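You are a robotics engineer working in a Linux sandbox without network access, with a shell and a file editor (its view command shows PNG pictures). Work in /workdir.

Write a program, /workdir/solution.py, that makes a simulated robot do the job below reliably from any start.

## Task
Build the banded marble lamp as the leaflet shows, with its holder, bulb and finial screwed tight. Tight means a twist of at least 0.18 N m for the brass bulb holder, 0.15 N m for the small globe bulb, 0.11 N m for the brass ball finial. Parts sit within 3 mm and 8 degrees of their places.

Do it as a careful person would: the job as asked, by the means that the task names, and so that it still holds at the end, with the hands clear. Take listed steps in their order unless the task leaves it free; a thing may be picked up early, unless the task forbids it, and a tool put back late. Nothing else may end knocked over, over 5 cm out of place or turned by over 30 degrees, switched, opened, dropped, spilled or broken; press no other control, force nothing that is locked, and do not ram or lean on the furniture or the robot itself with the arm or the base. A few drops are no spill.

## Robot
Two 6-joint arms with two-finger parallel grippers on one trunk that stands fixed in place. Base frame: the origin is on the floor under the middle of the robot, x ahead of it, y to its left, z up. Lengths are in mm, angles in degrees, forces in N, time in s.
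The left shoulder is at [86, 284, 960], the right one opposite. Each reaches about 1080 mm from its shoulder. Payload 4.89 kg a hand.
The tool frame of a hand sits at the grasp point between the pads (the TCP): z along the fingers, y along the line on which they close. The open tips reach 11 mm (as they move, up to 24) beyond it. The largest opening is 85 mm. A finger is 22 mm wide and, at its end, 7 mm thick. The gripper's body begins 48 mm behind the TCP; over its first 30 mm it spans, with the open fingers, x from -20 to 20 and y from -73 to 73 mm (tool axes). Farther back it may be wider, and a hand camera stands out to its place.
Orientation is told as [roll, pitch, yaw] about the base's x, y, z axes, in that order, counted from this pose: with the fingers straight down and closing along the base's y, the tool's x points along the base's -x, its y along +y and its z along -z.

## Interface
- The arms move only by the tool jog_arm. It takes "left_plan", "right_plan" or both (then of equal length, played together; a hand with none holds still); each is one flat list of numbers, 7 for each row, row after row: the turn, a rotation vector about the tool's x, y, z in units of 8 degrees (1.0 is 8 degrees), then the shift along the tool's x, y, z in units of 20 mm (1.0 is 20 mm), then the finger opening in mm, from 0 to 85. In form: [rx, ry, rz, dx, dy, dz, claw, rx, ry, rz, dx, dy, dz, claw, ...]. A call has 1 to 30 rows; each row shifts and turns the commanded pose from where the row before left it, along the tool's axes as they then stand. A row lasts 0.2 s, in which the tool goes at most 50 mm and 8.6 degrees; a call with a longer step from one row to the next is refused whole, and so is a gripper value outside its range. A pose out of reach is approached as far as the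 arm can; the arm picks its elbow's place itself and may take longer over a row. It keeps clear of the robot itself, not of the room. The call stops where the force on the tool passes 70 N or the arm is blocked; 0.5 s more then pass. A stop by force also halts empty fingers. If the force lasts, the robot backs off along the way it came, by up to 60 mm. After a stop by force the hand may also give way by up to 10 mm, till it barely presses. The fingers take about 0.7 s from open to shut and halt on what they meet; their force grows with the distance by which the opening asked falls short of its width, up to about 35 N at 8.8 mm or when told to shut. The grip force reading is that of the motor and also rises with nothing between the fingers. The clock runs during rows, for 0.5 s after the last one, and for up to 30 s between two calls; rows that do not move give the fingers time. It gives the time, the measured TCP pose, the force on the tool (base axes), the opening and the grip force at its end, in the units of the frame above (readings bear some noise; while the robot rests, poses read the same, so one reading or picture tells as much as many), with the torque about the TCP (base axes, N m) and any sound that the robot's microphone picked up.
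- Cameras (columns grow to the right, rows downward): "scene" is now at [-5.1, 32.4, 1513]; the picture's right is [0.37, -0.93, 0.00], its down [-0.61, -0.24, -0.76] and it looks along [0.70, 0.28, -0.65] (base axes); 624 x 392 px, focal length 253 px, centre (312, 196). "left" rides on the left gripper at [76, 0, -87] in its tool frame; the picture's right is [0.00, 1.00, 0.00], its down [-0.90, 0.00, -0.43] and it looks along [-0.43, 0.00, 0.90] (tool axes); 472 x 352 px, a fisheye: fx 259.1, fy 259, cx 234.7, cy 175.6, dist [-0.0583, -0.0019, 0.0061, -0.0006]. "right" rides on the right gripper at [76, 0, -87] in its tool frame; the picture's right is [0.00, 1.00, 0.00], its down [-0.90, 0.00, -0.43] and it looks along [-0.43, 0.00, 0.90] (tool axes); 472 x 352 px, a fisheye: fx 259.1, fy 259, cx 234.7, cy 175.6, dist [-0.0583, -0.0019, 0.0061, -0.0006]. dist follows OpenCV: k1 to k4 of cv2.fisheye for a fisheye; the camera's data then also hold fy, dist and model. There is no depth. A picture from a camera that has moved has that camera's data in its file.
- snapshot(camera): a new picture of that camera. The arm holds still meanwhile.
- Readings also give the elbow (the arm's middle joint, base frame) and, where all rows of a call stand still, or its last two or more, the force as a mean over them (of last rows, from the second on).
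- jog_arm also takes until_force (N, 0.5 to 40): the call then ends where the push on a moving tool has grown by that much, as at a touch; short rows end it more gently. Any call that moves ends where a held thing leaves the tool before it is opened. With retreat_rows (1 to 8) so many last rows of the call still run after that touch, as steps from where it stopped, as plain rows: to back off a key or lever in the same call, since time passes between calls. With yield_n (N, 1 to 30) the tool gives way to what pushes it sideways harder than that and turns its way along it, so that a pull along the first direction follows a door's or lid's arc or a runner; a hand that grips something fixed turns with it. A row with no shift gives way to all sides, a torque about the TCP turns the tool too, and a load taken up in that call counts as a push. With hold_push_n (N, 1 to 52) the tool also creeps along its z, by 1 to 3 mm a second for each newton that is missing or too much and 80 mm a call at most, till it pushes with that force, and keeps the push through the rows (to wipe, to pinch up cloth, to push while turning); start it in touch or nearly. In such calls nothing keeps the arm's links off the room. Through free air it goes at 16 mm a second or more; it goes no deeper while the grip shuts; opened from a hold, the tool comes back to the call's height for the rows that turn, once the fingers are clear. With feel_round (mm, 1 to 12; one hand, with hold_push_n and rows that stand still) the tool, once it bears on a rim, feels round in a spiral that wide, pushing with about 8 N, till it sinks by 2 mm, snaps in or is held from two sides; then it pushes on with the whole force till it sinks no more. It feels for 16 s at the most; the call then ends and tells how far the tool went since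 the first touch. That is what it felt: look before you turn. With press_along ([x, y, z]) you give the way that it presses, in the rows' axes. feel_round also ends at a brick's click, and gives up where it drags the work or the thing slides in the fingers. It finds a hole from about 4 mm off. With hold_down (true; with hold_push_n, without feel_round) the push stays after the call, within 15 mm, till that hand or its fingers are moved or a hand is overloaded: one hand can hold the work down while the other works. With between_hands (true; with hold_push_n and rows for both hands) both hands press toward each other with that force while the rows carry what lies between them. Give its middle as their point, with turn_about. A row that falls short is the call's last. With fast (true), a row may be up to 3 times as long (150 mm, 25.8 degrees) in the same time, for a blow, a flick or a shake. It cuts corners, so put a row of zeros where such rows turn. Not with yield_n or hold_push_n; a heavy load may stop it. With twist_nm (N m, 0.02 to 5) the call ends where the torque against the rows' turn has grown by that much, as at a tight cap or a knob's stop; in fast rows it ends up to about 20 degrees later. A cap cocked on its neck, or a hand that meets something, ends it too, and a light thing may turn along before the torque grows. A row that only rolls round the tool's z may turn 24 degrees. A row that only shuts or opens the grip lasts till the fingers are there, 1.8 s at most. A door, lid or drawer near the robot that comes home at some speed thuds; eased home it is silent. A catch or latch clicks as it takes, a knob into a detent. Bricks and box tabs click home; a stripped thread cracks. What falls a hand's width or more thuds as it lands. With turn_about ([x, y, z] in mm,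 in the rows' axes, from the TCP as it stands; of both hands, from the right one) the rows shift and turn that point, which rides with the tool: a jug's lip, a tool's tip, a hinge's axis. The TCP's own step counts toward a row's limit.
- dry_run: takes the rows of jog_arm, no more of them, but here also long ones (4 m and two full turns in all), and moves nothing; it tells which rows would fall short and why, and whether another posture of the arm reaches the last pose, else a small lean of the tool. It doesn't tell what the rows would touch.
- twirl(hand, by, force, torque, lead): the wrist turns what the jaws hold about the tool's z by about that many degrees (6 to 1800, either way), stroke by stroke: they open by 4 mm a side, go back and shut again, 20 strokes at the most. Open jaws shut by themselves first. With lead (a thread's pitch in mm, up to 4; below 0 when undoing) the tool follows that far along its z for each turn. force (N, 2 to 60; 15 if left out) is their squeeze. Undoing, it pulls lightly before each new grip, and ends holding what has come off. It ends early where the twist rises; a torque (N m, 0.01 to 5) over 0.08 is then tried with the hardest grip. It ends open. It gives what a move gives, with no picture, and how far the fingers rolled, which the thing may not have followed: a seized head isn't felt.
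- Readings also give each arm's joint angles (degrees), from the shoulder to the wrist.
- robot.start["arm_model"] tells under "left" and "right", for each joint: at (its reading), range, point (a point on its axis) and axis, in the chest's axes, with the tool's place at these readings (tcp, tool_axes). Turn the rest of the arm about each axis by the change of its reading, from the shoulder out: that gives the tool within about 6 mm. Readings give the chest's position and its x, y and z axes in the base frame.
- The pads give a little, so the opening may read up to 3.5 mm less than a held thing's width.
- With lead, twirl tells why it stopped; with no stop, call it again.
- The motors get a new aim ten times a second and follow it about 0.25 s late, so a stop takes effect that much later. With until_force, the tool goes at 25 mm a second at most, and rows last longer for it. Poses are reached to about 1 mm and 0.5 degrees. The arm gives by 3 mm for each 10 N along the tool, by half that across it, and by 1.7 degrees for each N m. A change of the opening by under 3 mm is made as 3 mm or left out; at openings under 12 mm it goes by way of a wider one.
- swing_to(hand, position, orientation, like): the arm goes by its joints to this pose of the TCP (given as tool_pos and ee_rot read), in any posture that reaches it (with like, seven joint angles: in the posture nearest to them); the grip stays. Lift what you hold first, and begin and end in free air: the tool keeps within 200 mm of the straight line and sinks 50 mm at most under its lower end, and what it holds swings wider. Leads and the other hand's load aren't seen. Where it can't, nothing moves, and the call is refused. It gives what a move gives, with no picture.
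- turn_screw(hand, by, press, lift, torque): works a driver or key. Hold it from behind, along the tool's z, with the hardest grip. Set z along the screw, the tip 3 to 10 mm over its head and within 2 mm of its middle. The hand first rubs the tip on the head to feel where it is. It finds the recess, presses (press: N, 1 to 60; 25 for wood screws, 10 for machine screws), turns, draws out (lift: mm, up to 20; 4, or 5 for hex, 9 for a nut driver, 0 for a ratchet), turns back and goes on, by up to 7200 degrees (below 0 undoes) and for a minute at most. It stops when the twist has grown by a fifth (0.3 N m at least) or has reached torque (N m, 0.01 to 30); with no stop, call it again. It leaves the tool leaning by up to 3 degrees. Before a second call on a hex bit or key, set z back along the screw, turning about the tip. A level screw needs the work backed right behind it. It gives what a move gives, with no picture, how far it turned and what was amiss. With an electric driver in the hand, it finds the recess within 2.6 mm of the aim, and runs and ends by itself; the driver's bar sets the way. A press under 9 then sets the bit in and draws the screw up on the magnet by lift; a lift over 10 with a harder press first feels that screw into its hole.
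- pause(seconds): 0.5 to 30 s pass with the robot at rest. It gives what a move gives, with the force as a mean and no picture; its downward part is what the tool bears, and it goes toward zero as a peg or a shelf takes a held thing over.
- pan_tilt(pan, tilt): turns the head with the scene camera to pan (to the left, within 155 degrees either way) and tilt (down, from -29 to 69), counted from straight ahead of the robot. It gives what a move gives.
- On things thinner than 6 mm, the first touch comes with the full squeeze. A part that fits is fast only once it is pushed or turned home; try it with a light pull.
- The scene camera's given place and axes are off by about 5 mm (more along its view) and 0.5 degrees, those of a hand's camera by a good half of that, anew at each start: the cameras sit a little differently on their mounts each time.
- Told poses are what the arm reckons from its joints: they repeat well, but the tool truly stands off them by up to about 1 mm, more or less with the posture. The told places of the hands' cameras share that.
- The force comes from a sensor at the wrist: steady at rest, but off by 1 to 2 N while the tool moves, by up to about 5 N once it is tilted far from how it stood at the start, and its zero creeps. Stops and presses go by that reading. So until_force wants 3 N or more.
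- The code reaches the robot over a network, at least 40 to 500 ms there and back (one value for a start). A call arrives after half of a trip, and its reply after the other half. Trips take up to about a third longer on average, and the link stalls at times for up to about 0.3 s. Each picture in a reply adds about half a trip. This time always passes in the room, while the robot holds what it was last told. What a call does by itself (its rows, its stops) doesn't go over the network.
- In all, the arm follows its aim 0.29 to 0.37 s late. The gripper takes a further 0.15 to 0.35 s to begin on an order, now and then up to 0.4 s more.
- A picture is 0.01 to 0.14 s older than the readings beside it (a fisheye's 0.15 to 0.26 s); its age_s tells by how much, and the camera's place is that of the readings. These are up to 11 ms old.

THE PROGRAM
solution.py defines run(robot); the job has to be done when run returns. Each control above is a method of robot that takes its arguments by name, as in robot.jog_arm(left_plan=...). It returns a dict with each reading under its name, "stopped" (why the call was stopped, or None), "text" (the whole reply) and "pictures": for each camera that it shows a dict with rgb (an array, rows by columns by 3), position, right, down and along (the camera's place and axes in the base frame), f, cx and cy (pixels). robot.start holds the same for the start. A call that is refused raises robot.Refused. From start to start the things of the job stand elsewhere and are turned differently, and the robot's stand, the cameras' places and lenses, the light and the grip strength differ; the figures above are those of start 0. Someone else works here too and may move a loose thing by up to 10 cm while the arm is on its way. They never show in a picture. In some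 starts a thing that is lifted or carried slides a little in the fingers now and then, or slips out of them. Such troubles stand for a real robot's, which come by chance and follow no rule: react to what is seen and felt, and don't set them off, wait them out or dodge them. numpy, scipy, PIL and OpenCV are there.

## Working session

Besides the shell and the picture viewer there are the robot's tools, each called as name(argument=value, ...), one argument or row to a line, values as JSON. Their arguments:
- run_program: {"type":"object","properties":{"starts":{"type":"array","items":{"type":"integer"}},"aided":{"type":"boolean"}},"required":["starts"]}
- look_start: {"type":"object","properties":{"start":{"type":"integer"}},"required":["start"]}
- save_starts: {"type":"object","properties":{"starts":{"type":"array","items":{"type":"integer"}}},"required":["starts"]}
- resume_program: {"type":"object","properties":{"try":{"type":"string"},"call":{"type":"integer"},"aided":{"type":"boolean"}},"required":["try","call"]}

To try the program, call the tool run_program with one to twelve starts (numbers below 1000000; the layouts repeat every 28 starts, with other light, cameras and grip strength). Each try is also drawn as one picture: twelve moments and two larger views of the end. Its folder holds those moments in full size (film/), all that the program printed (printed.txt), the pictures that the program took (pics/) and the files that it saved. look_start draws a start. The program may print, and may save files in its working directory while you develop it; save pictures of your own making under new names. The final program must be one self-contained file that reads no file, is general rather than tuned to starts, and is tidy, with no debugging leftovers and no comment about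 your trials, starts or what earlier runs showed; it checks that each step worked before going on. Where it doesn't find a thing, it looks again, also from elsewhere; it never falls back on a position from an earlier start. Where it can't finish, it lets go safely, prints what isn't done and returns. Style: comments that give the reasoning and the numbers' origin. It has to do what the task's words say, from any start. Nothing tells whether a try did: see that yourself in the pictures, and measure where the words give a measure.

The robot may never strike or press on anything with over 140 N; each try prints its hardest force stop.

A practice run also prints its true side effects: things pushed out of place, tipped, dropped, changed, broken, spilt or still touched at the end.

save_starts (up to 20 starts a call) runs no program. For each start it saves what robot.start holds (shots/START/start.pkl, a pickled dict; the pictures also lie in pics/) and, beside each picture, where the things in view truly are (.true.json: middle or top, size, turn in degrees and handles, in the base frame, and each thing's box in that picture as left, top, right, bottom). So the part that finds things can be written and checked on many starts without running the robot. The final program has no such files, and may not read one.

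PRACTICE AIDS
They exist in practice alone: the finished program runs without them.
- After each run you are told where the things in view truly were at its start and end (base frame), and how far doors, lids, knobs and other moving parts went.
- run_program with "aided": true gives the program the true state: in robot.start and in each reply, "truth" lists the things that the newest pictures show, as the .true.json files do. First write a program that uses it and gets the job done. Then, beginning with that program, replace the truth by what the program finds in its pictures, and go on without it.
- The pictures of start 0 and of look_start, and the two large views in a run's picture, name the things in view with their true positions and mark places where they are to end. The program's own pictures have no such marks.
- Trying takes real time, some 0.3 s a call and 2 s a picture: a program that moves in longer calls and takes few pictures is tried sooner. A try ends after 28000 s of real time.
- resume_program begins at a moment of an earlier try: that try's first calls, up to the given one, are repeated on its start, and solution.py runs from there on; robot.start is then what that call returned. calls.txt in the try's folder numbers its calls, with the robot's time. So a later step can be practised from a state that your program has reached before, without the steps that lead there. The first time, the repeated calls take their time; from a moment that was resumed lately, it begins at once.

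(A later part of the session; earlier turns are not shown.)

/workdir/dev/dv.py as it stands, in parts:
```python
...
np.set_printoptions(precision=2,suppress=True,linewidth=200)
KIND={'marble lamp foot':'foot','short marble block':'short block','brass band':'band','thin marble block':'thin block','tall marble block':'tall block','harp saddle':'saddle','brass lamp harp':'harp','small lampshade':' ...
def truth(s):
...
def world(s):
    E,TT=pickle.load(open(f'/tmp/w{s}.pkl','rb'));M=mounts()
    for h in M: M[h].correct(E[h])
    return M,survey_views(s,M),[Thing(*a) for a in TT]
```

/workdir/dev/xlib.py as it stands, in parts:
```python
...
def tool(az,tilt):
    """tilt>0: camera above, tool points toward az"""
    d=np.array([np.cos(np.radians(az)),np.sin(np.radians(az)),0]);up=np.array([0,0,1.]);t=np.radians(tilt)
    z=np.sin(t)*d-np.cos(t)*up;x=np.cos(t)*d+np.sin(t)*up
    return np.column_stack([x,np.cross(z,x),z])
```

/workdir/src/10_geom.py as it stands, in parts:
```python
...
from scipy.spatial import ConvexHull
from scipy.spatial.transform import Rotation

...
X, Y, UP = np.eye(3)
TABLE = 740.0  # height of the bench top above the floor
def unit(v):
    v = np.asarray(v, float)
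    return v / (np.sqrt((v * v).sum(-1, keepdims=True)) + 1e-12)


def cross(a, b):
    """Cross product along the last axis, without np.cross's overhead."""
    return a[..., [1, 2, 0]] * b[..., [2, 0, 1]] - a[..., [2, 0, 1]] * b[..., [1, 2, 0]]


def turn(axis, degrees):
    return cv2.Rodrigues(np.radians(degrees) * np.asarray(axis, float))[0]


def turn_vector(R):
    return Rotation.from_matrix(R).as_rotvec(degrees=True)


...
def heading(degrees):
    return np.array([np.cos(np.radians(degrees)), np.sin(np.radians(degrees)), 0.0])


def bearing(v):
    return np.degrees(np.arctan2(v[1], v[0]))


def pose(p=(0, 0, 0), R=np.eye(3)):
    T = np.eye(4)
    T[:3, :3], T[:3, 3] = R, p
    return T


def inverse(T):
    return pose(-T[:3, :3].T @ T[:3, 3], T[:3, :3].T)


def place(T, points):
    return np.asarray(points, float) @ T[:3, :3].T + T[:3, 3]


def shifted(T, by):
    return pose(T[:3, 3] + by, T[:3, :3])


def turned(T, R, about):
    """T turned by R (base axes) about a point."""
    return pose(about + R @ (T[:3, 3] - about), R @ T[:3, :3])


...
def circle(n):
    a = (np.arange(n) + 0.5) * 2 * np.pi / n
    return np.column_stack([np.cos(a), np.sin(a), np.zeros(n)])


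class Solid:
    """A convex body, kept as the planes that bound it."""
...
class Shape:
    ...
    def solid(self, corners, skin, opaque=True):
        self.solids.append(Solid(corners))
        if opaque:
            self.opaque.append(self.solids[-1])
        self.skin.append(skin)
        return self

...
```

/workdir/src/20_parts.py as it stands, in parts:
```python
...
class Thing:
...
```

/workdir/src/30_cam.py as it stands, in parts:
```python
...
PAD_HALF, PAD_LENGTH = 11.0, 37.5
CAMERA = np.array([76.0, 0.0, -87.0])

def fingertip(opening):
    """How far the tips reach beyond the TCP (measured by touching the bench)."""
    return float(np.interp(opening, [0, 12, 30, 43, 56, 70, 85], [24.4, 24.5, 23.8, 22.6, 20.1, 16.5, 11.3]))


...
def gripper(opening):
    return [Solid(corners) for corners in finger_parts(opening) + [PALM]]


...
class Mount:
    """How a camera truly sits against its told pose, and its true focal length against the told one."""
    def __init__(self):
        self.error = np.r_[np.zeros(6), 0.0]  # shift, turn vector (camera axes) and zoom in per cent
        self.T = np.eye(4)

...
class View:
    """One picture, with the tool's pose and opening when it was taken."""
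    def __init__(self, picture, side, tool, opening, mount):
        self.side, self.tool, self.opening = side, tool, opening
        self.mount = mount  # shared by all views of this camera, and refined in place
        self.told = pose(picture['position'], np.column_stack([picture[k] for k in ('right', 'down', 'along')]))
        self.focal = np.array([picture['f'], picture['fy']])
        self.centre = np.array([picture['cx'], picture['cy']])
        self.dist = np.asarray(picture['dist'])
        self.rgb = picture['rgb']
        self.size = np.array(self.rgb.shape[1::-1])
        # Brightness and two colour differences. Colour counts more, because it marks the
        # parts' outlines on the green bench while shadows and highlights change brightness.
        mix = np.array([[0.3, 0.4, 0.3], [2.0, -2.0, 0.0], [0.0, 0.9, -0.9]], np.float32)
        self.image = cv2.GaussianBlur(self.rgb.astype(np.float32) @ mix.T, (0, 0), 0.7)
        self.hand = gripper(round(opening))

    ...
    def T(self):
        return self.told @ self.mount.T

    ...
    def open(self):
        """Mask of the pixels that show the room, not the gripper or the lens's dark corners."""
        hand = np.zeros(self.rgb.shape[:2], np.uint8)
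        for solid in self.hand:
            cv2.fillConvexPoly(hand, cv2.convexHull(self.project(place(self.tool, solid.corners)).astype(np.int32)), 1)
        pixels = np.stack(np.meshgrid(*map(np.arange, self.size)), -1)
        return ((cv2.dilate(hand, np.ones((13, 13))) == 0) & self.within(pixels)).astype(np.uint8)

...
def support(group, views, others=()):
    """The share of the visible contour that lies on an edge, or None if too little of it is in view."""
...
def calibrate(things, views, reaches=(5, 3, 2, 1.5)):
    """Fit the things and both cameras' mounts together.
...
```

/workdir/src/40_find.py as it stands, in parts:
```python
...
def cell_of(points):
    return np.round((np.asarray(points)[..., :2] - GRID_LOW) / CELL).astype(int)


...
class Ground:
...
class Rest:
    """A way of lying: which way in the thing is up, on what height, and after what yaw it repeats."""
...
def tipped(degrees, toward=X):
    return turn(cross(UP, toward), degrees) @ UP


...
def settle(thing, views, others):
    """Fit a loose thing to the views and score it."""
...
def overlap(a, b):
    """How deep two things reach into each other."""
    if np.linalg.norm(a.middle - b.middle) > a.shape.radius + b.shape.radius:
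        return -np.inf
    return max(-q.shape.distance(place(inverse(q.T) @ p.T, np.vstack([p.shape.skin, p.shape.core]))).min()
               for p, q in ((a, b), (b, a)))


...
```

```bash
cd /workdir/dev; cat > t14.py <<'E'
from dv import *
A={'left':[],'right':[]}
for s in range(28):
    d=pickle.load(open(f'/workdir/shots/{s}/start.pkl','rb'))
    for h in A:
        p=d['pictures'][h];T=pose(d[h+'_tool_pos'],Rotation.from_euler('xyz',d[h+'_ee_rot'],degrees=True).as_matrix()@np.diag([-1,1,-1]))
        C=inverse(T)@pose(p['position'],np.column_stack([p[k] for k in('right','down','along')]));A[h].append(np.r_[C[:3,3],np.degrees(np.arcsin(-C[0,2]))])
for h in A: print(np.mean(A[h],0),np.std(A[h],0))
print(p['right'].tolist(),p['position'].tolist())
E
python3 t14.py; grep -h "STOP" /workdir/runs/00*/printed.txt | cut -c1-200 | sort | uniq -c | sort -rn | head
```

```text
[ 76.3    0.01 -86.82  25.48] [0.24 0.16 0.2  0.07]
[ 76.39  -0.04 -86.42  25.48] [0.53 0.45 0.16 0.06]
[0.0017, 1.0, 0.0004] [469.6, -124.8, 1097.1]
      3   STOP stopped in row 6 (left hand): the force on the tool changed by as much as was asked; the commanded pose now lies on the row's line, as far along as th
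      3   STOP stopped in row 3 (left hand): the force on the tool changed by as much as was asked; the commanded pose now lies on the row's line, as far along as th
      2 STOPPED stopped in row 23 (left hand): the force on the tool changed by as much as was asked; the commanded pose now lies on the row's line, as far along as the tool got
      2 STOPPED stopped in row 12 (left hand): the force on the tool changed by as much as was asked; the commanded pose now lies on the row's line, as far along as the tool got
      2   STOP stopped in row 2 (left hand): the force on the tool changed by as much as was asked; the commanded pose now lies on the row's line, as far along as th
      1 STOPPED stopped in row 9 (left hand): the force on the tool changed by as much as was asked; the commanded pose now lies on the row's line, as far along as the tool got
      1 STOPPED stopped in row 4 (right hand): the force on the tool passed its limit at 77 N (the readings are from after the stop); the commanded pose is now the measured one
      1 STOPPED stopped in row 19 (left hand): the force on the tool changed by as much as was asked; the commanded pose now lies on the row's line, as far along as the tool got
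      1 STOPPED stopped in row 14 (left hand): the force on the tool changed by as much as was asked; the commanded pose now lies on the row's line, as far along as the tool got
      1 STOPPED stopped in row 10 (left hand): the force on the tool changed by as much as was asked; the commanded pose now lies on the row's line, as far along as the tool got
```

```bash
cd /workdir/dev; cat > t15.py <<'E'
from dv import *
CAM=pose((76.3,0,-86.6),turn(Y,-25.48)@turn(UP,90))
for s in (0,2,5,8,10):
    o=[]
    for mode in range(3):
        M,V,TH=world(s);TH=[t for t in TH if t.kind!='leaflet']
        for v in V:
            if mode==1: v.told=v.tool@CAM
            if mode==2: v.tool=v.told@inverse(CAM)
        calibrate(TH,V,(3,2,1.5));o.append(support(TH,V,TH))
    print(s,np.round(o,3).tolist())
E
python3 t15.py
```

```text
0 [0.732, 0.738, 0.735]
2 [0.722, 0.72, 0.722]
5 [0.707, 0.706, 0.707]
8 [0.725, 0.725, 0.724]
10 [0.751, 0.751, 0.75]
```

```bash
cd /workdir/dev; python3 - <<'E'
s=open('/workdir/src/30_cam.py').read()
s=s.replace("CAMERA = np.array([76.0, 0.0, -87.0])","CAMERA = pose((76.3, 0, -86.6), turn(Y, -25.48) @ turn(UP, 90))  # as told, in the tool frame")
s=s.replace("        self.told = pose(picture['position'], np.column_stack([picture[k] for k in ('right', 'down', 'along')]))\n","")
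s=s.replace("return self.told @ self.mount.T","return self.tool @ CAMERA @ self.mount.T")
s=s.replace("self.error = np.r_[np.zeros(6), 0.0]","self.error = np.zeros(7)")
open('/workdir/src/30_cam.py','w').write(s)
E
cat > /workdir/src/50_reach.py <<'E'
# ======================================================================================
# Reach and clearance. The link lengths are those of robot.start["arm_model"]; the right
# arm is the left one mirrored.
# ======================================================================================

SIDES = ('left', 'right')
SHOULDER_AT = np.array([60.0, 420.0, 960.0])
UPPER_ARM, FOREARM, WRIST_ASIDE, WRIST_AHEAD, HAND = 425.0, 392.0, 134.0, 100.0, 242.0
# Inside the told ranges by a few degrees, and away from a stretched elbow or a straight wrist.
JOINTS_LOW = np.array([-120, -85, 16, -60, 22, -171])
JOINTS_HIGH = np.array([120, 105, 155, 265, 158, 171])
MIRROR = {'left': np.eye(4), 'right': np.diag([1.0, -1, 1, 1])}


def shoulder(side):
    return place(MIRROR[side], SHOULDER_AT)


def joints(side, T):
    """Joint angles for a tool pose, elbow up, or None if the arm cannot take it."""
    T = MIRROR[side] @ T @ MIRROR[side]
    x, z = T[:3, 0], T[:3, 2]
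    wrist = T[:3, 3] - HAND * z - SHOULDER_AT
    out = np.hypot(wrist[0], wrist[1])
    if out < 2 * WRIST_ASIDE:
        return None
    swing = bearing(wrist) + np.degrees(np.arcsin(WRIST_ASIDE / out))
    ahead = heading(swing)
    lean = np.arctan2(-z @ ahead, -z[2])
    link = np.cos(lean) * ahead - np.sin(lean) * UP
    wrist = wrist - WRIST_AHEAD * link
    a, b = wrist @ ahead, wrist[2]
    cosine = (a * a + b * b - UPPER_ARM ** 2 - FOREARM ** 2) / (2 * UPPER_ARM * FOREARM)
    if abs(cosine) > 1:
        return None
    bend = np.arccos(cosine)
    lift = np.arctan2(a, b) - np.arctan2(FOREARM * np.sin(bend), UPPER_ARM + FOREARM * cosine)
    sway = np.arccos(np.clip(-z @ heading(swing + 90), -1, 1))
    q = np.r_[-swing, np.degrees([lift, bend, lift + bend - lean, sway, np.arctan2(x @ cross(z, link), -x @ link)])]
    return q if (q >= JOINTS_LOW).all() and (q <= JOINTS_HIGH).all() else None


def posture(side, q):
    """The tool's pose at these joint angles, and the arm's axis from the elbow to the gripper."""
    ahead, aside = heading(-q[0]), heading(90 - q[0])
    lift, bend, back, sway, roll = np.radians(q[1:])
    lean = lift + bend - back
    link = np.cos(lean) * ahead - np.sin(lean) * UP
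    z = -np.sin(sway) * (np.sin(lean) * ahead + np.cos(lean) * UP) - np.cos(sway) * aside
    x = np.sin(roll) * cross(z, link) - np.cos(roll) * link
    elbow = SHOULDER_AT + UPPER_ARM * (np.sin(lift) * ahead + np.cos(lift) * UP)
    forearm_end = elbow + FOREARM * (np.sin(lift + bend) * ahead + np.cos(lift + bend) * UP)
    first = forearm_end - WRIST_ASIDE * aside
    second = first + WRIST_AHEAD * link
    T = pose(second + HAND * z, np.column_stack([x, cross(z, x), z]))
    # Each wrist housing juts out beyond its joint.
    bones = np.array([(elbow, forearm_end), (forearm_end + 10 * aside, first), (first - 15 * link, second),
                      (second - 20 * z, second + 105 * z)])
    spine = bones[:, :1] + np.linspace(0, 1, 9)[:, None] * (bones[:, 1:] - bones[:, :1])
    return MIRROR[side] @ T @ MIRROR[side], place(MIRROR[side], spine.reshape(-1, 3))


def strain(q):
    """A cost that grows as the arm nears a stretch, a straight wrist or the end of its roll."""
    return max(0, 40 - q[2]) / 12 + max(0, abs(q[4] - 90) - 45) / 15 + max(0, abs(q[5]) - 155) / 15


def box(low, high):
    return np.array(list(itertools.product(*zip(low, high))), float)


ARM_RADIUS = 52.0  # the wrist housings' 42 mm and a margin


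class Hand:
    """The whole hand at one opening. Parts farther from the fingertips get more margin."""

    def __init__(self, opening):
        body = np.vstack([39 * circle(12) + z * UP for z in (-92, -150)])
        bulk = [body, box((-60, -22, -125), (-30, 22, -82)), box((66, -14, -118), (99, 14, -82)),
                box((30, -12, -130), (90, 12, -110))]
        solids = gripper(opening) + [Solid(corners) for corners in bulk]
        margins = [0, 0, 1, 2, 2] * 2 + [2] + [3] * len(bulk)
        most = max(len(solid.planes) for solid in solids)
        self.planes = np.array([np.resize(solid.planes, (most, 4)) - [0, 0, 0, margin] for solid, margin in zip(solids, margins)])
        self.corners = np.vstack([solid.corners for solid in solids])
        self.margins = np.concatenate([[margin] * len(solid.corners) for solid, margin in zip(solids, margins)])

    def distance(self, points):
        points = points[(abs(points - [15, 0, -60]) < [115, 110, 120]).all(1)]
        if not len(points):
            return 30.0
        return (self.planes[..., :3] @ points.T + self.planes[..., 3:]).max(1).min()


hand_at = functools.cache(Hand)


def hand_gap(T, opening, things):
    """The room between the hand and the bench or the nearest thing, counted up to 30 mm."""
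    hand = hand_at(round(opening))
    corners, centre = place(T, hand.corners), place(T, (15, 0, -60))
    gap = min(30.0, (corners[:, 2] - hand.margins).min() - TABLE)
    for thing in things:
        if np.linalg.norm(thing.middle - centre) < thing.shape.radius + 140:
            near = np.linalg.norm(corners - thing.middle, axis=1) < thing.shape.radius + 15
            if near.any():
                gap = min(gap, (thing.shape.distance(place(inverse(thing.T), corners[near])) - hand.margins[near]).min())
            gap = min(gap, hand.distance(place(inverse(T) @ thing.T, thing.shape.skin)))
    return gap


def arm_gap(spine, things):
    over_bench = spine[spine[:, 0] > GRID_LOW[0]]
    gap = over_bench[:, 2].min(initial=np.inf) - TABLE
    for thing in things:
        near = spine[np.linalg.norm(spine - thing.middle, axis=1) < thing.shape.radius + ARM_RADIUS + 15]
        if len(near):
            near = place(inverse(thing.T), near)
            # Wide faces have no skin points, and planes alone misjudge corners: ask both.
            gap = min(gap, cdist(near, thing.shape.skin).min(), 1.4 * thing.shape.distance(near).min())
    return gap - ARM_RADIUS


def load_gap(load, things):
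    """The room between a carried thing and the others."""
    return min([30.0] + [-overlap(load, thing) for thing in things])


def free(side, T, opening, things, margin):
    """Whether the arm reaches the pose and everything of it stays that far from the things."""
    q = joints(side, T)
    return q is not None and hand_gap(T, opening, things) >= margin and arm_gap(posture(side, q)[1], things) >= 0


def between(a, b, step=np.inf, degrees=np.inf):
    """Poses on the straight way from a to b, b included, no farther apart than given."""
    by, spin = b[:3, 3] - a[:3, 3], turn_vector(b[:3, :3] @ a[:3, :3].T)
    n = int(max(1, np.ceil(np.linalg.norm(by) / step), np.ceil(np.linalg.norm(spin) / degrees)))
    return [pose(a[:3, 3] + by * k / n, turn(spin, k / n) @ a[:3, :3]) for k in range(1, n + 1)]


def raised(side, T, height):
    """The pose lifted to a height, drawn toward the shoulder as far as the reach demands."""
    inward = unit((shoulder(side) - T[:3, 3]) * [1, 1, 0])
    for pull in range(0, 260, 20):
        higher = shifted(T, max(0, height - T[2, 3]) * UP + pull * inward)
        if joints(side, higher) is not None:
            return higher
    return None


def sweep(side, a, b):
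    """Poses from a to b with the joints turning evenly, so that the roll never passes its stop."""
    qa, qb = joints(side, a), joints(side, b)
    n = int(max(1, np.ceil(abs(qb - qa).max() / 8), np.ceil(np.linalg.norm(b[:3, 3] - a[:3, 3]) / 25)))
    poses = []
    for t in np.arange(1, n + 1) / n:
        T = posture(side, qa + t * (qb - qa))[0]
        straight = pose(a[:3, 3] + t * (b[:3, 3] - a[:3, 3]), T[:3, :3])
        poses.append(straight if joints(side, straight) is not None else T)
    return poses


def route(side, start, goal, opening, things, other_spine, load=None):
    """A way through free air: up, across at the lowest height that clears everything, and down.

    load is the carried thing's kind and its pose in the tool frame.
    """
    def room(T):
        q = joints(side, T)
        if q is None:
            return -np.inf
        spine = posture(side, q)[1]
        gap = min(hand_gap(T, opening, things), arm_gap(spine, things) + 10, cdist(spine, other_spine).min() - 130)
        if load is not None:
            carried = Thing(load[0], T @ load[1])
            gap = min(gap, load_gap(carried, things), place(carried.T, carried.shape.corners)[:, 2].min() - TABLE)
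        return gap

    ends = [(T[:3, 3], room(T)) for T in (start, goal)]

    def passes(poses):
        # Fast moves cut corners, hence 15 mm; near its ends a way need be no better than they are.
        return all(room(T) >= min([15.0] + [gap - 2 + 0.1 * np.linalg.norm(T[:3, 3] - p) for p, gap in ends
                                            if np.isfinite(gap)]) for T in poses[1::2] + poses[::2])

    lowest = min(start[2, 3], goal[2, 3])
    for height in np.r_[lowest, np.arange(max(start[2, 3], goal[2, 3]), 1290, 35)]:
        up, over = raised(side, start, height), raised(side, goal, height)
        if up is not None and over is not None:
            poses = between(start, up, 20) + sweep(side, up, over) + between(over, goal, 20)
            if passes(poses):
                return poses
    return None


E
cat > /workdir/src/60_arm.py <<'E'
# ======================================================================================
# Moving the arms
# ======================================================================================

class Trouble(Exception):
    """Something did not go as planned; the robot takes stock and tries the step anew."""


class Link:
    """The robot's controls and its latest readings."""

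    def __init__(self, robot):
        self.robot, self.reading = robot, robot.start

    def call(self, control, **arguments):
        try:
            self.reading = getattr(self.robot, control)(**arguments)
        except self.robot.Refused as refusal:
            raise Trouble(f'{control} was refused: {refusal}') from None
        return self.reading['stopped']


ROW_SHIFT, ROW_TURN = 48.0, 8.3  # just under a row's limits
TOUCH = 5.0  # N: clear of the force sensor's 1 to 2 N of error while moving


class Arm:
    def __init__(self, link, side):
        self.link, self.side, self.mount = link, side, Mount()
        self.opening = min(85.0, self.width)  # as asked
        self.held, self.in_hand = None, None  # the carried thing, and its pose in the tool frame

    @property
    def tool(self):
        reading = self.link.reading
        R = Rotation.from_euler('xyz', reading[self.side + '_ee_rot'], degrees=True).as_matrix()
        return pose(reading[self.side + '_tool_pos'], R @ np.diag([-1, 1, -1]))

    @property
    def width(self):
        return self.link.reading[self.side + '_grip_width']

    @property
    def force(self):
        return np.array(self.link.reading[self.side + '_contact_force'])

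    @property
    def spine(self):
        """Points along the arm and the hand."""
        T, spine = posture(self.side, np.delete(self.link.reading[self.side + '_joint angles'], 2))
        return np.vstack([spine, place(T, [(0, 0, -80), (0, 0, -20), (60, 0, -100)])])

    def play(self, rows, **options):
        """Run rows of [turn in degrees, shift in mm]; returns why they were stopped, if they were."""
        for first in range(0, len(rows), 30):
            plan = [float(v) for row in rows[first:first + 30] for v in (*row[:3] / 8, *row[3:] / 20, self.opening)]
            stopped = self.link.call('jog_arm', **{self.side + '_plan': plan}, **options)
            if self.held is not None:
                self.held.T = self.tool @ self.in_hand
            if stopped:
                return stopped
        return None

    def rows(self, poses, step, degrees):
        """Rows through the poses, from where the tool is measured to be."""
        rows, at = [], self.tool
        for k, T in enumerate(poses):
            ahead = inverse(at) @ poses[min(k + 1, len(poses) - 1)]
            if 0 < k < len(poses) - 2 and np.linalg.norm(ahead[:3, 3]) < step and np.linalg.norm(turn_vector(ahead[:3, :3])) < degrees:
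                continue  # the next pose is still within one row
            for T in between(at, T, step, degrees):
                change, at = inverse(at) @ T, T
                rows.append(np.r_[turn_vector(change[:3, :3]), change[:3, 3]])
        return rows

    def follow(self, poses, step=ROW_SHIFT, rest=1):
        """Move through free air; rest is the number of still rows at the end, for the arm to settle."""
        stopped = self.play(self.rows(poses, step, ROW_TURN) + [np.zeros(6)] * rest)
        if stopped:
            raise Trouble(f'the {self.side} arm was stopped: {stopped}')

    def feel(self, T, force=TOUCH, step=5.0):
        """Move straight and slowly till something is touched; returns how far short of T it ended."""
        way = unit(T[:3, 3] - self.tool[:3, 3])
        stopped = self.play(self.rows([T], step, 2.0), until_force=force)
        if stopped and 'as much as was asked' not in stopped:
            raise Trouble(f'the {self.side} arm was stopped: {stopped}')
        return (T[:3, 3] - self.tool[:3, 3]) @ way

    def fingers(self, opening):
        self.opening = opening
        self.play([np.zeros(6)] * 3)

    def look(self):
        picture = self.link.robot.snapshot(camera=self.side)['pictures'][self.side]
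        return View(picture, self.side, self.tool, self.width, self.mount)


E
sed -i 's/^from scipy.spatial.transform/from scipy.spatial.distance import cdist\nfrom scipy.spatial.transform/' /workdir/src/10_geom.py
cat > t16.py <<'E'
from dv import *
M,V,TH=world(0)
for v in V[::3]:
    q=joints(v.side,v.tool);T,sp=posture(v.side,q);print(q,abs(T-v.tool).max())
t0=time.time()
for k in range(100): free('left',shifted(V[3].tool,[50,0,-230]),60,TH,2)
print((time.time()-t0)*10,'ms');t0=time.time()
r=route('left',shifted(V[3].tool,[50,0,-230]),shifted(V[6].tool,[50,-380,-130]),60,TH,np.array([[500,-600,1200.]]));print(len(r),max(T[2,3] for T in r),time.time()-t0)
E
python3 t16.py
```

```text
[-31.83  25.61  73.35  98.88  90.05 -31.83] 9.171182922417627e-17
[-10.35  19.24  82.61 102.13  89.85 -10.25] 1.1368683772161603e-13
[12.15 24.44 75.18 99.62 90.   12.35] 5.986077332592543e-17
[ 20.24  50.78  31.7   80.41 101.62 100.64] 4.263256414560601e-14
[  0.51  34.17  60.3   94.95  90.19 -79.59] 1.1368683772161603e-13
1.4781594276428223 msTraceback (most recent call last):
  File "/workdir/dev/t16.py", line 8, in <module>
    r=route('left',shifted(V[3].tool,[50,0,-230]),shifted(V[6].tool,[50,-380,-130]),60,TH,np.array([[500,-600,1200.]]));print(len(r),max(T[2,3] for T in r),time.time()-t0)
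                                                                                                                              ~~~^^^
TypeError: object of type 'NoneType' has no len()
```

```bash
cd /workdir/dev; cat > /workdir/src/70_plan.py <<'E'
# ======================================================================================
# Choosing grips, and regrips where one grip cannot both pick a part up and fit it
# ======================================================================================

LEAN = 90 / 7  # grips are tried in steps of this about the line on which the fingers close
HOVER = 55.0  # height of the last look over a grip: the fingertips then clear all small parts


class Step:
    """One picture of the leaflet. Heights are those of the part's underside over the foot's.

    seat: where it ends; meets: where it first touches its partner; clears: from where on it
    can move sideways. leans: the usable grips, best first. aside: how far it is held back
    so that the camera sees the partner past it.
    """

    def __init__(self, kind, seat, meets, leans, yaws, aside=0.0, clears=None):
        self.kind, self.seat, self.meets, self.leans, self.yaws, self.aside = kind, seat, meets, leans, yaws, aside
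        self.clears = (meets if clears is None else clears) + 18

    def goals(self, base):
        return [base @ pose(self.seat * UP, turn(UP, yaw)) for yaw in self.yaws]

    def stand_off(self, seated):
        """The tool's pose for the look before fitting, from its pose with the part seated."""
        return shifted(seated, (self.meets + 18 - self.seat) * UP - self.aside * unit(seated[:3, 0] * [1, 1, 0]))


SQUARE, ROUND = range(0, 360, 90), range(0, 360, 30)
# On the rod the hand leans by 39 degrees or more: the rod then passes the palm, and the camera
# looks straight down on the part. For the lowest block it leans more, to keep the camera off the rod.
STEPS = [
    Step('short block', 22, ROD_TOP, (3, 4), SQUARE, 50),
    Step('band', 54, ROD_TOP, (3, 4), SQUARE, 42),
    Step('thin block', 60, ROD_TOP, (3, 4), SQUARE, 42),
    Step('band', 72, ROD_TOP, (3, 4), SQUARE, 42),
    Step('thin block', 78, ROD_TOP, (3, 4), SQUARE, 42),
    Step('band', 90, ROD_TOP, (3, 4, 2), SQUARE, 42),
    Step('tall block', 96, ROD_TOP, (3, 4, 2), SQUARE, 55),
    Step('saddle', 140, ROD_TOP, (0, 1, 2, -1), SQUARE, 50),
    Step('holder', 146, ROD_TOP, (0,), ROUND, 25),
    Step('bulb', 169, 186, (0,), ROUND, 25),
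    Step('harp', 146, 164, (0,), (0, 180), clears=245),
    Step('shade', 162, 177, (0, 1, -1, 2), range(30, 390, 60), clears=276),
    Step('finial', 264, 276, (0,), ROUND, 25),
]

# Where each part is pinched: the height on its axis, and its width there.
PINCH = {'foot': (125, 12), 'short block': (26, 48), 'band': (3, 43), 'thin block': (6, 40), 'tall block': (38, 52),
         'saddle': (3, 32), 'holder': (30, 30), 'bulb': (GLOBE, 45), 'finial': (KNOB, 27), 'harp': (110, 21), 'shade': (99, 2)}


def pinches(thing):
    """Points and closing directions, in the part's frame."""
    centre, up = PINCH[thing.kind][0] * UP, thing.T[2, :3]
    if thing.kind == 'shade':  # by its wall, clear of the spokes
        return [(centre + SHADE_RADIUS * heading(a), heading(a)) for a in range(0, 360, 30) if a % 120]
    if thing.kind == 'harp':  # off square, so that the camera sees both legs
        return [(centre, heading(a)) for a in (65, 115)]
    if thing.kind in ('holder', 'bulb', 'finial'):
        if abs(up[2]) > 0.8:
            return [(centre, heading(a)) for a in range(0, 180, 30)]
        return [(20 * UP if thing.kind == 'holder' else centre, unit(cross(up, UP)))]
    return [(centre, Y)] if thing.kind == 'saddle' else [(centre, X), (centre, Y)]


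class Grip:
    def __init__(self, G, lean, width):
        self.G, self.lean, self.width = G, lean, width  # G: the tool's pose in the part's frame
        self.opening = min(85.0, max(width + 14, 24))


def grips(thing):
    """Grips from above the bench, each as deep as the part's underside allows."""
    shape, up, width = thing.shape, thing.T[2, :3], PINCH[thing.kind][1]
    # A plate that leans on something is gripped above its own underside, whatever is beneath it.
    normal = np.sign(up[2]) * UP if abs(up[2]) > 0.75 else up
    floor = (shape.corners @ normal).min() + 1.5
    if thing.kind == 'band' and thing.T[2, 3] > TABLE + BOARD + 5:  # on its peg there is room below
        floor -= 4.5
    tip = fingertip(width)
    pad = np.array([(x, 0, tip - z) for x in (-PAD_HALF, 0, PAD_HALF) for z in (0, 8, 18, 30)])
    across = np.arange(0, 45, 0.5)
    for centre, line_of_closing in pinches(thing):
        for axis, lean in itertools.product((line_of_closing, -line_of_closing), range(-13, 15)):
            R = turn(axis, lean * LEAN) @ np.column_stack([cross(UP, axis), axis, -UP])
            if abs(axis @ up) > 0.6 or R[:, 2] @ up > -0.42:
                continue
            G = pose(centre - (tip - 10) * R[:, 2], R)
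            G = shifted(G, max(0, floor - (place(G, pad) @ normal).min()) * normal)
            found = width
            if thing.kind in ('short block', 'tall block'):  # tapered: the widest place under the pad counts
                inside = shape.distance((place(G, pad)[:, None] + across[:, None] * axis).reshape(-1, 3)) < 0
                found = 2 * across[inside.reshape(len(pad), -1).any(0)].max(initial=0)
            yield Grip(G, lean, found)


def hover_over(T):
    """Above a gripping pose, along the pads."""
    return shifted(T, HOVER * unit(UP - T[2, 1] * T[:3, 1]))


def backed(T, by=55.0):
    return shifted(T, -by * T[:3, 2])


def but(things, *left_out):
    return [thing for thing in things if thing not in left_out]


def can_grip(side, thing, grip, others, margin=2.5):
    """Whether the open hand gets to a part and away again, there where the part lies."""
    T = thing.T @ grip.G
    if joints(side, hover_over(T)) is None or joints(side, T) is None:
        return False
    near = [other for other in others if other.kind != 'peg board' or thing.kind != 'band']
    return (free(side, T, grip.opening, near, margin)
            and hand_gap(T, grip.opening, others + [thing] * (thing.kind != 'shade')) > 0.5
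            and all(free(side, pose_, grip.opening, others, margin) for pose_ in between(T, hover_over(T), 28)))


def lifts_off(thing, others):
    """Whether nothing lies on the part."""
    return all(load_gap(Thing(thing.kind, shifted(thing.T, lift * UP)), others) > -2.5 for lift in (6, 12, 20)
               if thing.kind != 'harp')


class Planner:
    """Plans for one part among the other things. A plan is a list of (side, grip, where it is put)."""

    def __init__(self, others, bench, step=None, base=None):
        self.others, self.bench, self.step, self.base = others, bench, step, base
        self.fittings, self.tries = {}, 0

    def picks(self, thing, leans=None):
        """Reachable grips with their cost, cheapest first; clearance is checked when they are drawn."""
        options = []
        for grip in grips(thing):
            for side in SIDES if leans is None or grip.lean in leans else ():
                T = thing.T @ grip.G
                q = joints(side, T)
                if q is not None:
                    # With the camera under the hand, or the hand very flat, there is little to see by.
                    options.append((strain(q) + (T[2, 0] < -0.1) + (T[2, 2] > -0.6), side, grip))
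        return sorted(options, key=lambda option: option[0])

    def fitting(self, side, grip):
        """The best of the part's equivalent goals for this grip, with its cost."""
        key = side, grip.G.round(1).tobytes()
        if key not in self.fittings:
            step, options = self.step, []
            for goal in step.goals(self.base):
                T = goal @ grip.G
                poses = [T, step.stand_off(T), backed(T), shifted(T, (step.clears - step.seat) * UP)]
                angles = [joints(side, pose_) for pose_ in poses]
                if all(q is not None for q in angles):
                    # Twirling needs room for the roll to go either way.
                    roll = abs(angles[0][5]) / 60 if step.yaws is ROUND else 0
                    options.append((max(map(strain, angles)) + roll, goal, poses))
            self.fittings[key] = next(((cost, goal) for cost, goal, poses in sorted(options, key=lambda o: o[0])
                                       if all(free(side, T, grip.opening, self.others, 0.5) for T in poses)), None)
        return self.fittings[key]

    def direct(self, thing):
        best = np.inf, None
        for cost, side, grip in self.picks(thing, self.step.leans):
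            cost += 0.7 * self.step.leans.index(grip.lean)
            if cost < best[0] and can_grip(side, thing, grip, self.others) and self.fitting(side, grip):
                more, goal = self.fitting(side, grip)
                best = min(best, (cost + more, [(side, grip, goal)]), key=lambda option: option[0])
        return best[1]

    def spots(self, thing, count=7, away=()):
        """Open places on the bench, those within easy reach of both arms first."""
        room = room_map(self.bench, self.others)
        cells = np.argwhere(room[::4, ::4] > min(thing.shape.radius, SHADE_RADIUS) + 18) * 4
        places = np.column_stack([GRID_LOW + CELL * cells, np.zeros(len(cells))])
        reach = np.sort([np.linalg.norm((places - shoulder(side))[:, :2], axis=1) for side in SIDES], axis=0)
        worth = np.minimum(room[tuple(cells.T)], 120) - np.maximum(reach[0] - 800, 0) - 0.25 * np.maximum(reach[1] - 840, 0)
        for point, distance in away:
            worth -= np.maximum(distance - np.linalg.norm((places - point)[:, :2], axis=1), 0)
        found = []
        while len(found) < count and worth.max(initial=-np.inf) > -300:
            found.append(places[worth.argmax()])
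            worth[np.linalg.norm(places - found[-1], axis=1) < 70] = -np.inf
        return found

    def placings(self, thing, ups, away=()):
        """Ways to pick the part up and put it down with one of the given sides up."""
        picks = [option for option in self.picks(thing) if can_grip(option[1], thing, option[2], self.others)]
        spots = self.spots(thing, away=away) if picks else ()
        for up in ups:
            rest = Rest(thing.kind, up, 360).T
            options = []
            for cost, side, grip in picks:
                tool = rest @ grip.G
                if abs(tool[2, 1]) < 0.3 and tool[2, 2] < -0.42 and hand_gap(tool, grip.width, []) > 0.5:
                    options.append((cost + 2 * (1 + tool[2, 2]) + (tool[2, 0] < -0.1), side, grip))
            options.sort(key=lambda option: option[0])
            for spot, off in itertools.product(spots, (0, 45, -45, 90, -90, 135, -135, 180)):
                for _, side, grip in options[:5]:
                    yaw = bearing(spot - shoulder(side)) + off + 20 - bearing(cross(UP, (rest @ grip.G)[:3, 1]))
                    there = Thing(thing.kind, shifted(turned(rest, turn(UP, yaw), np.zeros(3)), spot))
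                    if can_grip(side, there, grip, self.others, 8) and joints(side, backed(there.T @ grip.G)) is not None:
                        yield side, grip, there
                        break

    def plan(self, thing, regrips):
        if not regrips:
            return self.direct(thing)
        up = thing.T[2, :3]
        ups = [UP] if regrips == 1 else [UP] + SIDEWAYS.get(thing.kind, lambda up: [])(up)
        for each in ups:
            for side, grip, there in itertools.islice(self.placings(thing, [each]), 16 if regrips == 1 else 8):
                rest = self.plan(there, regrips - 1)
                if rest:
                    return [(side, grip, there.T)] + rest
        return None


def lying(degrees):
    return lambda up: [tipped(degrees, unit(up * [1, 1, 0] + 1e-3 * X))]


def on_a_side(degrees):
    return lambda up: [tipped(degrees, heading(yaw)) for yaw in SQUARE]


# The sides on which a part can be laid on its way to standing upright.
SIDEWAYS = {'holder': lying(90), 'finial': lying(83), 'bulb': lying(78), 'short block': on_a_side(104), 'tall block': on_a_side(82)}


def footprint(thing):
    return cv2.convexHull(cell_of(place(thing.T, thing.shape.corners))[:, ::-1].astype(np.int32))


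def room_map(bench, things):
    """For each cell, the distance to the nearest thing or to the bench's edge."""
    bare = bench.copy()
    for thing in things:
        cv2.fillConvexPoly(bare, footprint(thing), 0)
    return CELL * cv2.distanceTransform(bare, cv2.DIST_L2, 5)


E
cat > t17.py <<'E'
from dv import *
M,V,TH=world(0);bench=Ground(V).bench
foot=[t for t in TH if t.kind=='foot'][0];foot.T=pose((740,90,740),turn(UP,0));lamp=[foot]
for st in STEPS:
    if st.kind=='harp':
        sd=[t for t in TH if t.kind=='stand'][0];TH.append(Thing('harp',sd.T@pose((SOCKET_X,0,12))))
    t=[t for t in TH if t.kind==st.kind and t not in lamp][0];t0=time.time()
    base=foot.T
    P=Planner(but(TH,t),bench,st,base)
    for k in range(3):
        p=P.plan(t,k)
        if p:break
    print(st.kind,f'{time.time()-t0:.1f}s',p and [(s,g.lean,g.width,T[:3,3].round()) for s,g,T in p])
    t.T=p[-1][2] if p else st.goals(base)[0];lamp.append(t)
E
python3 t17.py
```

```text
short block 0.1s [('left', 4, np.float64(50.0), array([740.,  90., 762.]))]
band 0.0s [('left', 3, 43, array([740.,  90., 794.]))]
thin block 0.0s [('left', 3, 40, array([740.,  90., 800.]))]
band 0.0s [('left', 3, 43, array([740.,  90., 812.]))]
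thin block 0.0s [('left', 3, 40, array([740.,  90., 818.]))]
band 0.0s [('left', 3, 43, array([740.,  90., 830.]))]
tall block 0.0s [('left', 3, np.float64(51.0), array([740.,  90., 836.]))]
saddle 0.0s [('left', 0, 32, array([740.,  90., 880.]))]
holder 1.1s None
bulb 0.7s [('right', -6, 45, array([ 752., -335.,  751.])), ('right', 3, 45, array([ 720., -350.,  740.])), ('right', 0, 45, array([740.,  90., 909.]))]
harp 0.0s [('left', 0, 21, array([740.,  90., 886.]))]
shade 0.2s [('right', 1, 2, array([740.,  90., 902.]))]
finial 0.3s None
```

```bash
cd /workdir; wc -l src/*.py dev/*.py
```

```text
   231 src/10_geom.py
    66 src/20_parts.py
   303 src/30_cam.py
   258 src/40_find.py
   197 src/50_reach.py
    98 src/60_arm.py
   244 src/70_plan.py
    48 dev/dv.py
    10 dev/e1.py
    42 dev/e2.py
    36 dev/e3.py
    15 dev/e4.py
    40 dev/e5.py
    31 dev/geo1.py
    26 dev/geo2.py
    45 dev/kin.py
    26 dev/map.py
    11 dev/t1.py
    13 dev/t10.py
    13 dev/t11.py
     6 dev/t12.py
     7 dev/t13.py
     9 dev/t14.py
    11 dev/t15.py
     8 dev/t16.py
    14 dev/t17.py
    10 dev/t2.py
    28 dev/t3.py
    17 dev/t4.py
    12 dev/t5.py
    18 dev/t6.py
     8 dev/t6b.py
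    19 dev/t7.py
    13 dev/t8.py
    18 dev/t9.py
    28 dev/vlib.py
    55 dev/xlib.py
  2034 total
```

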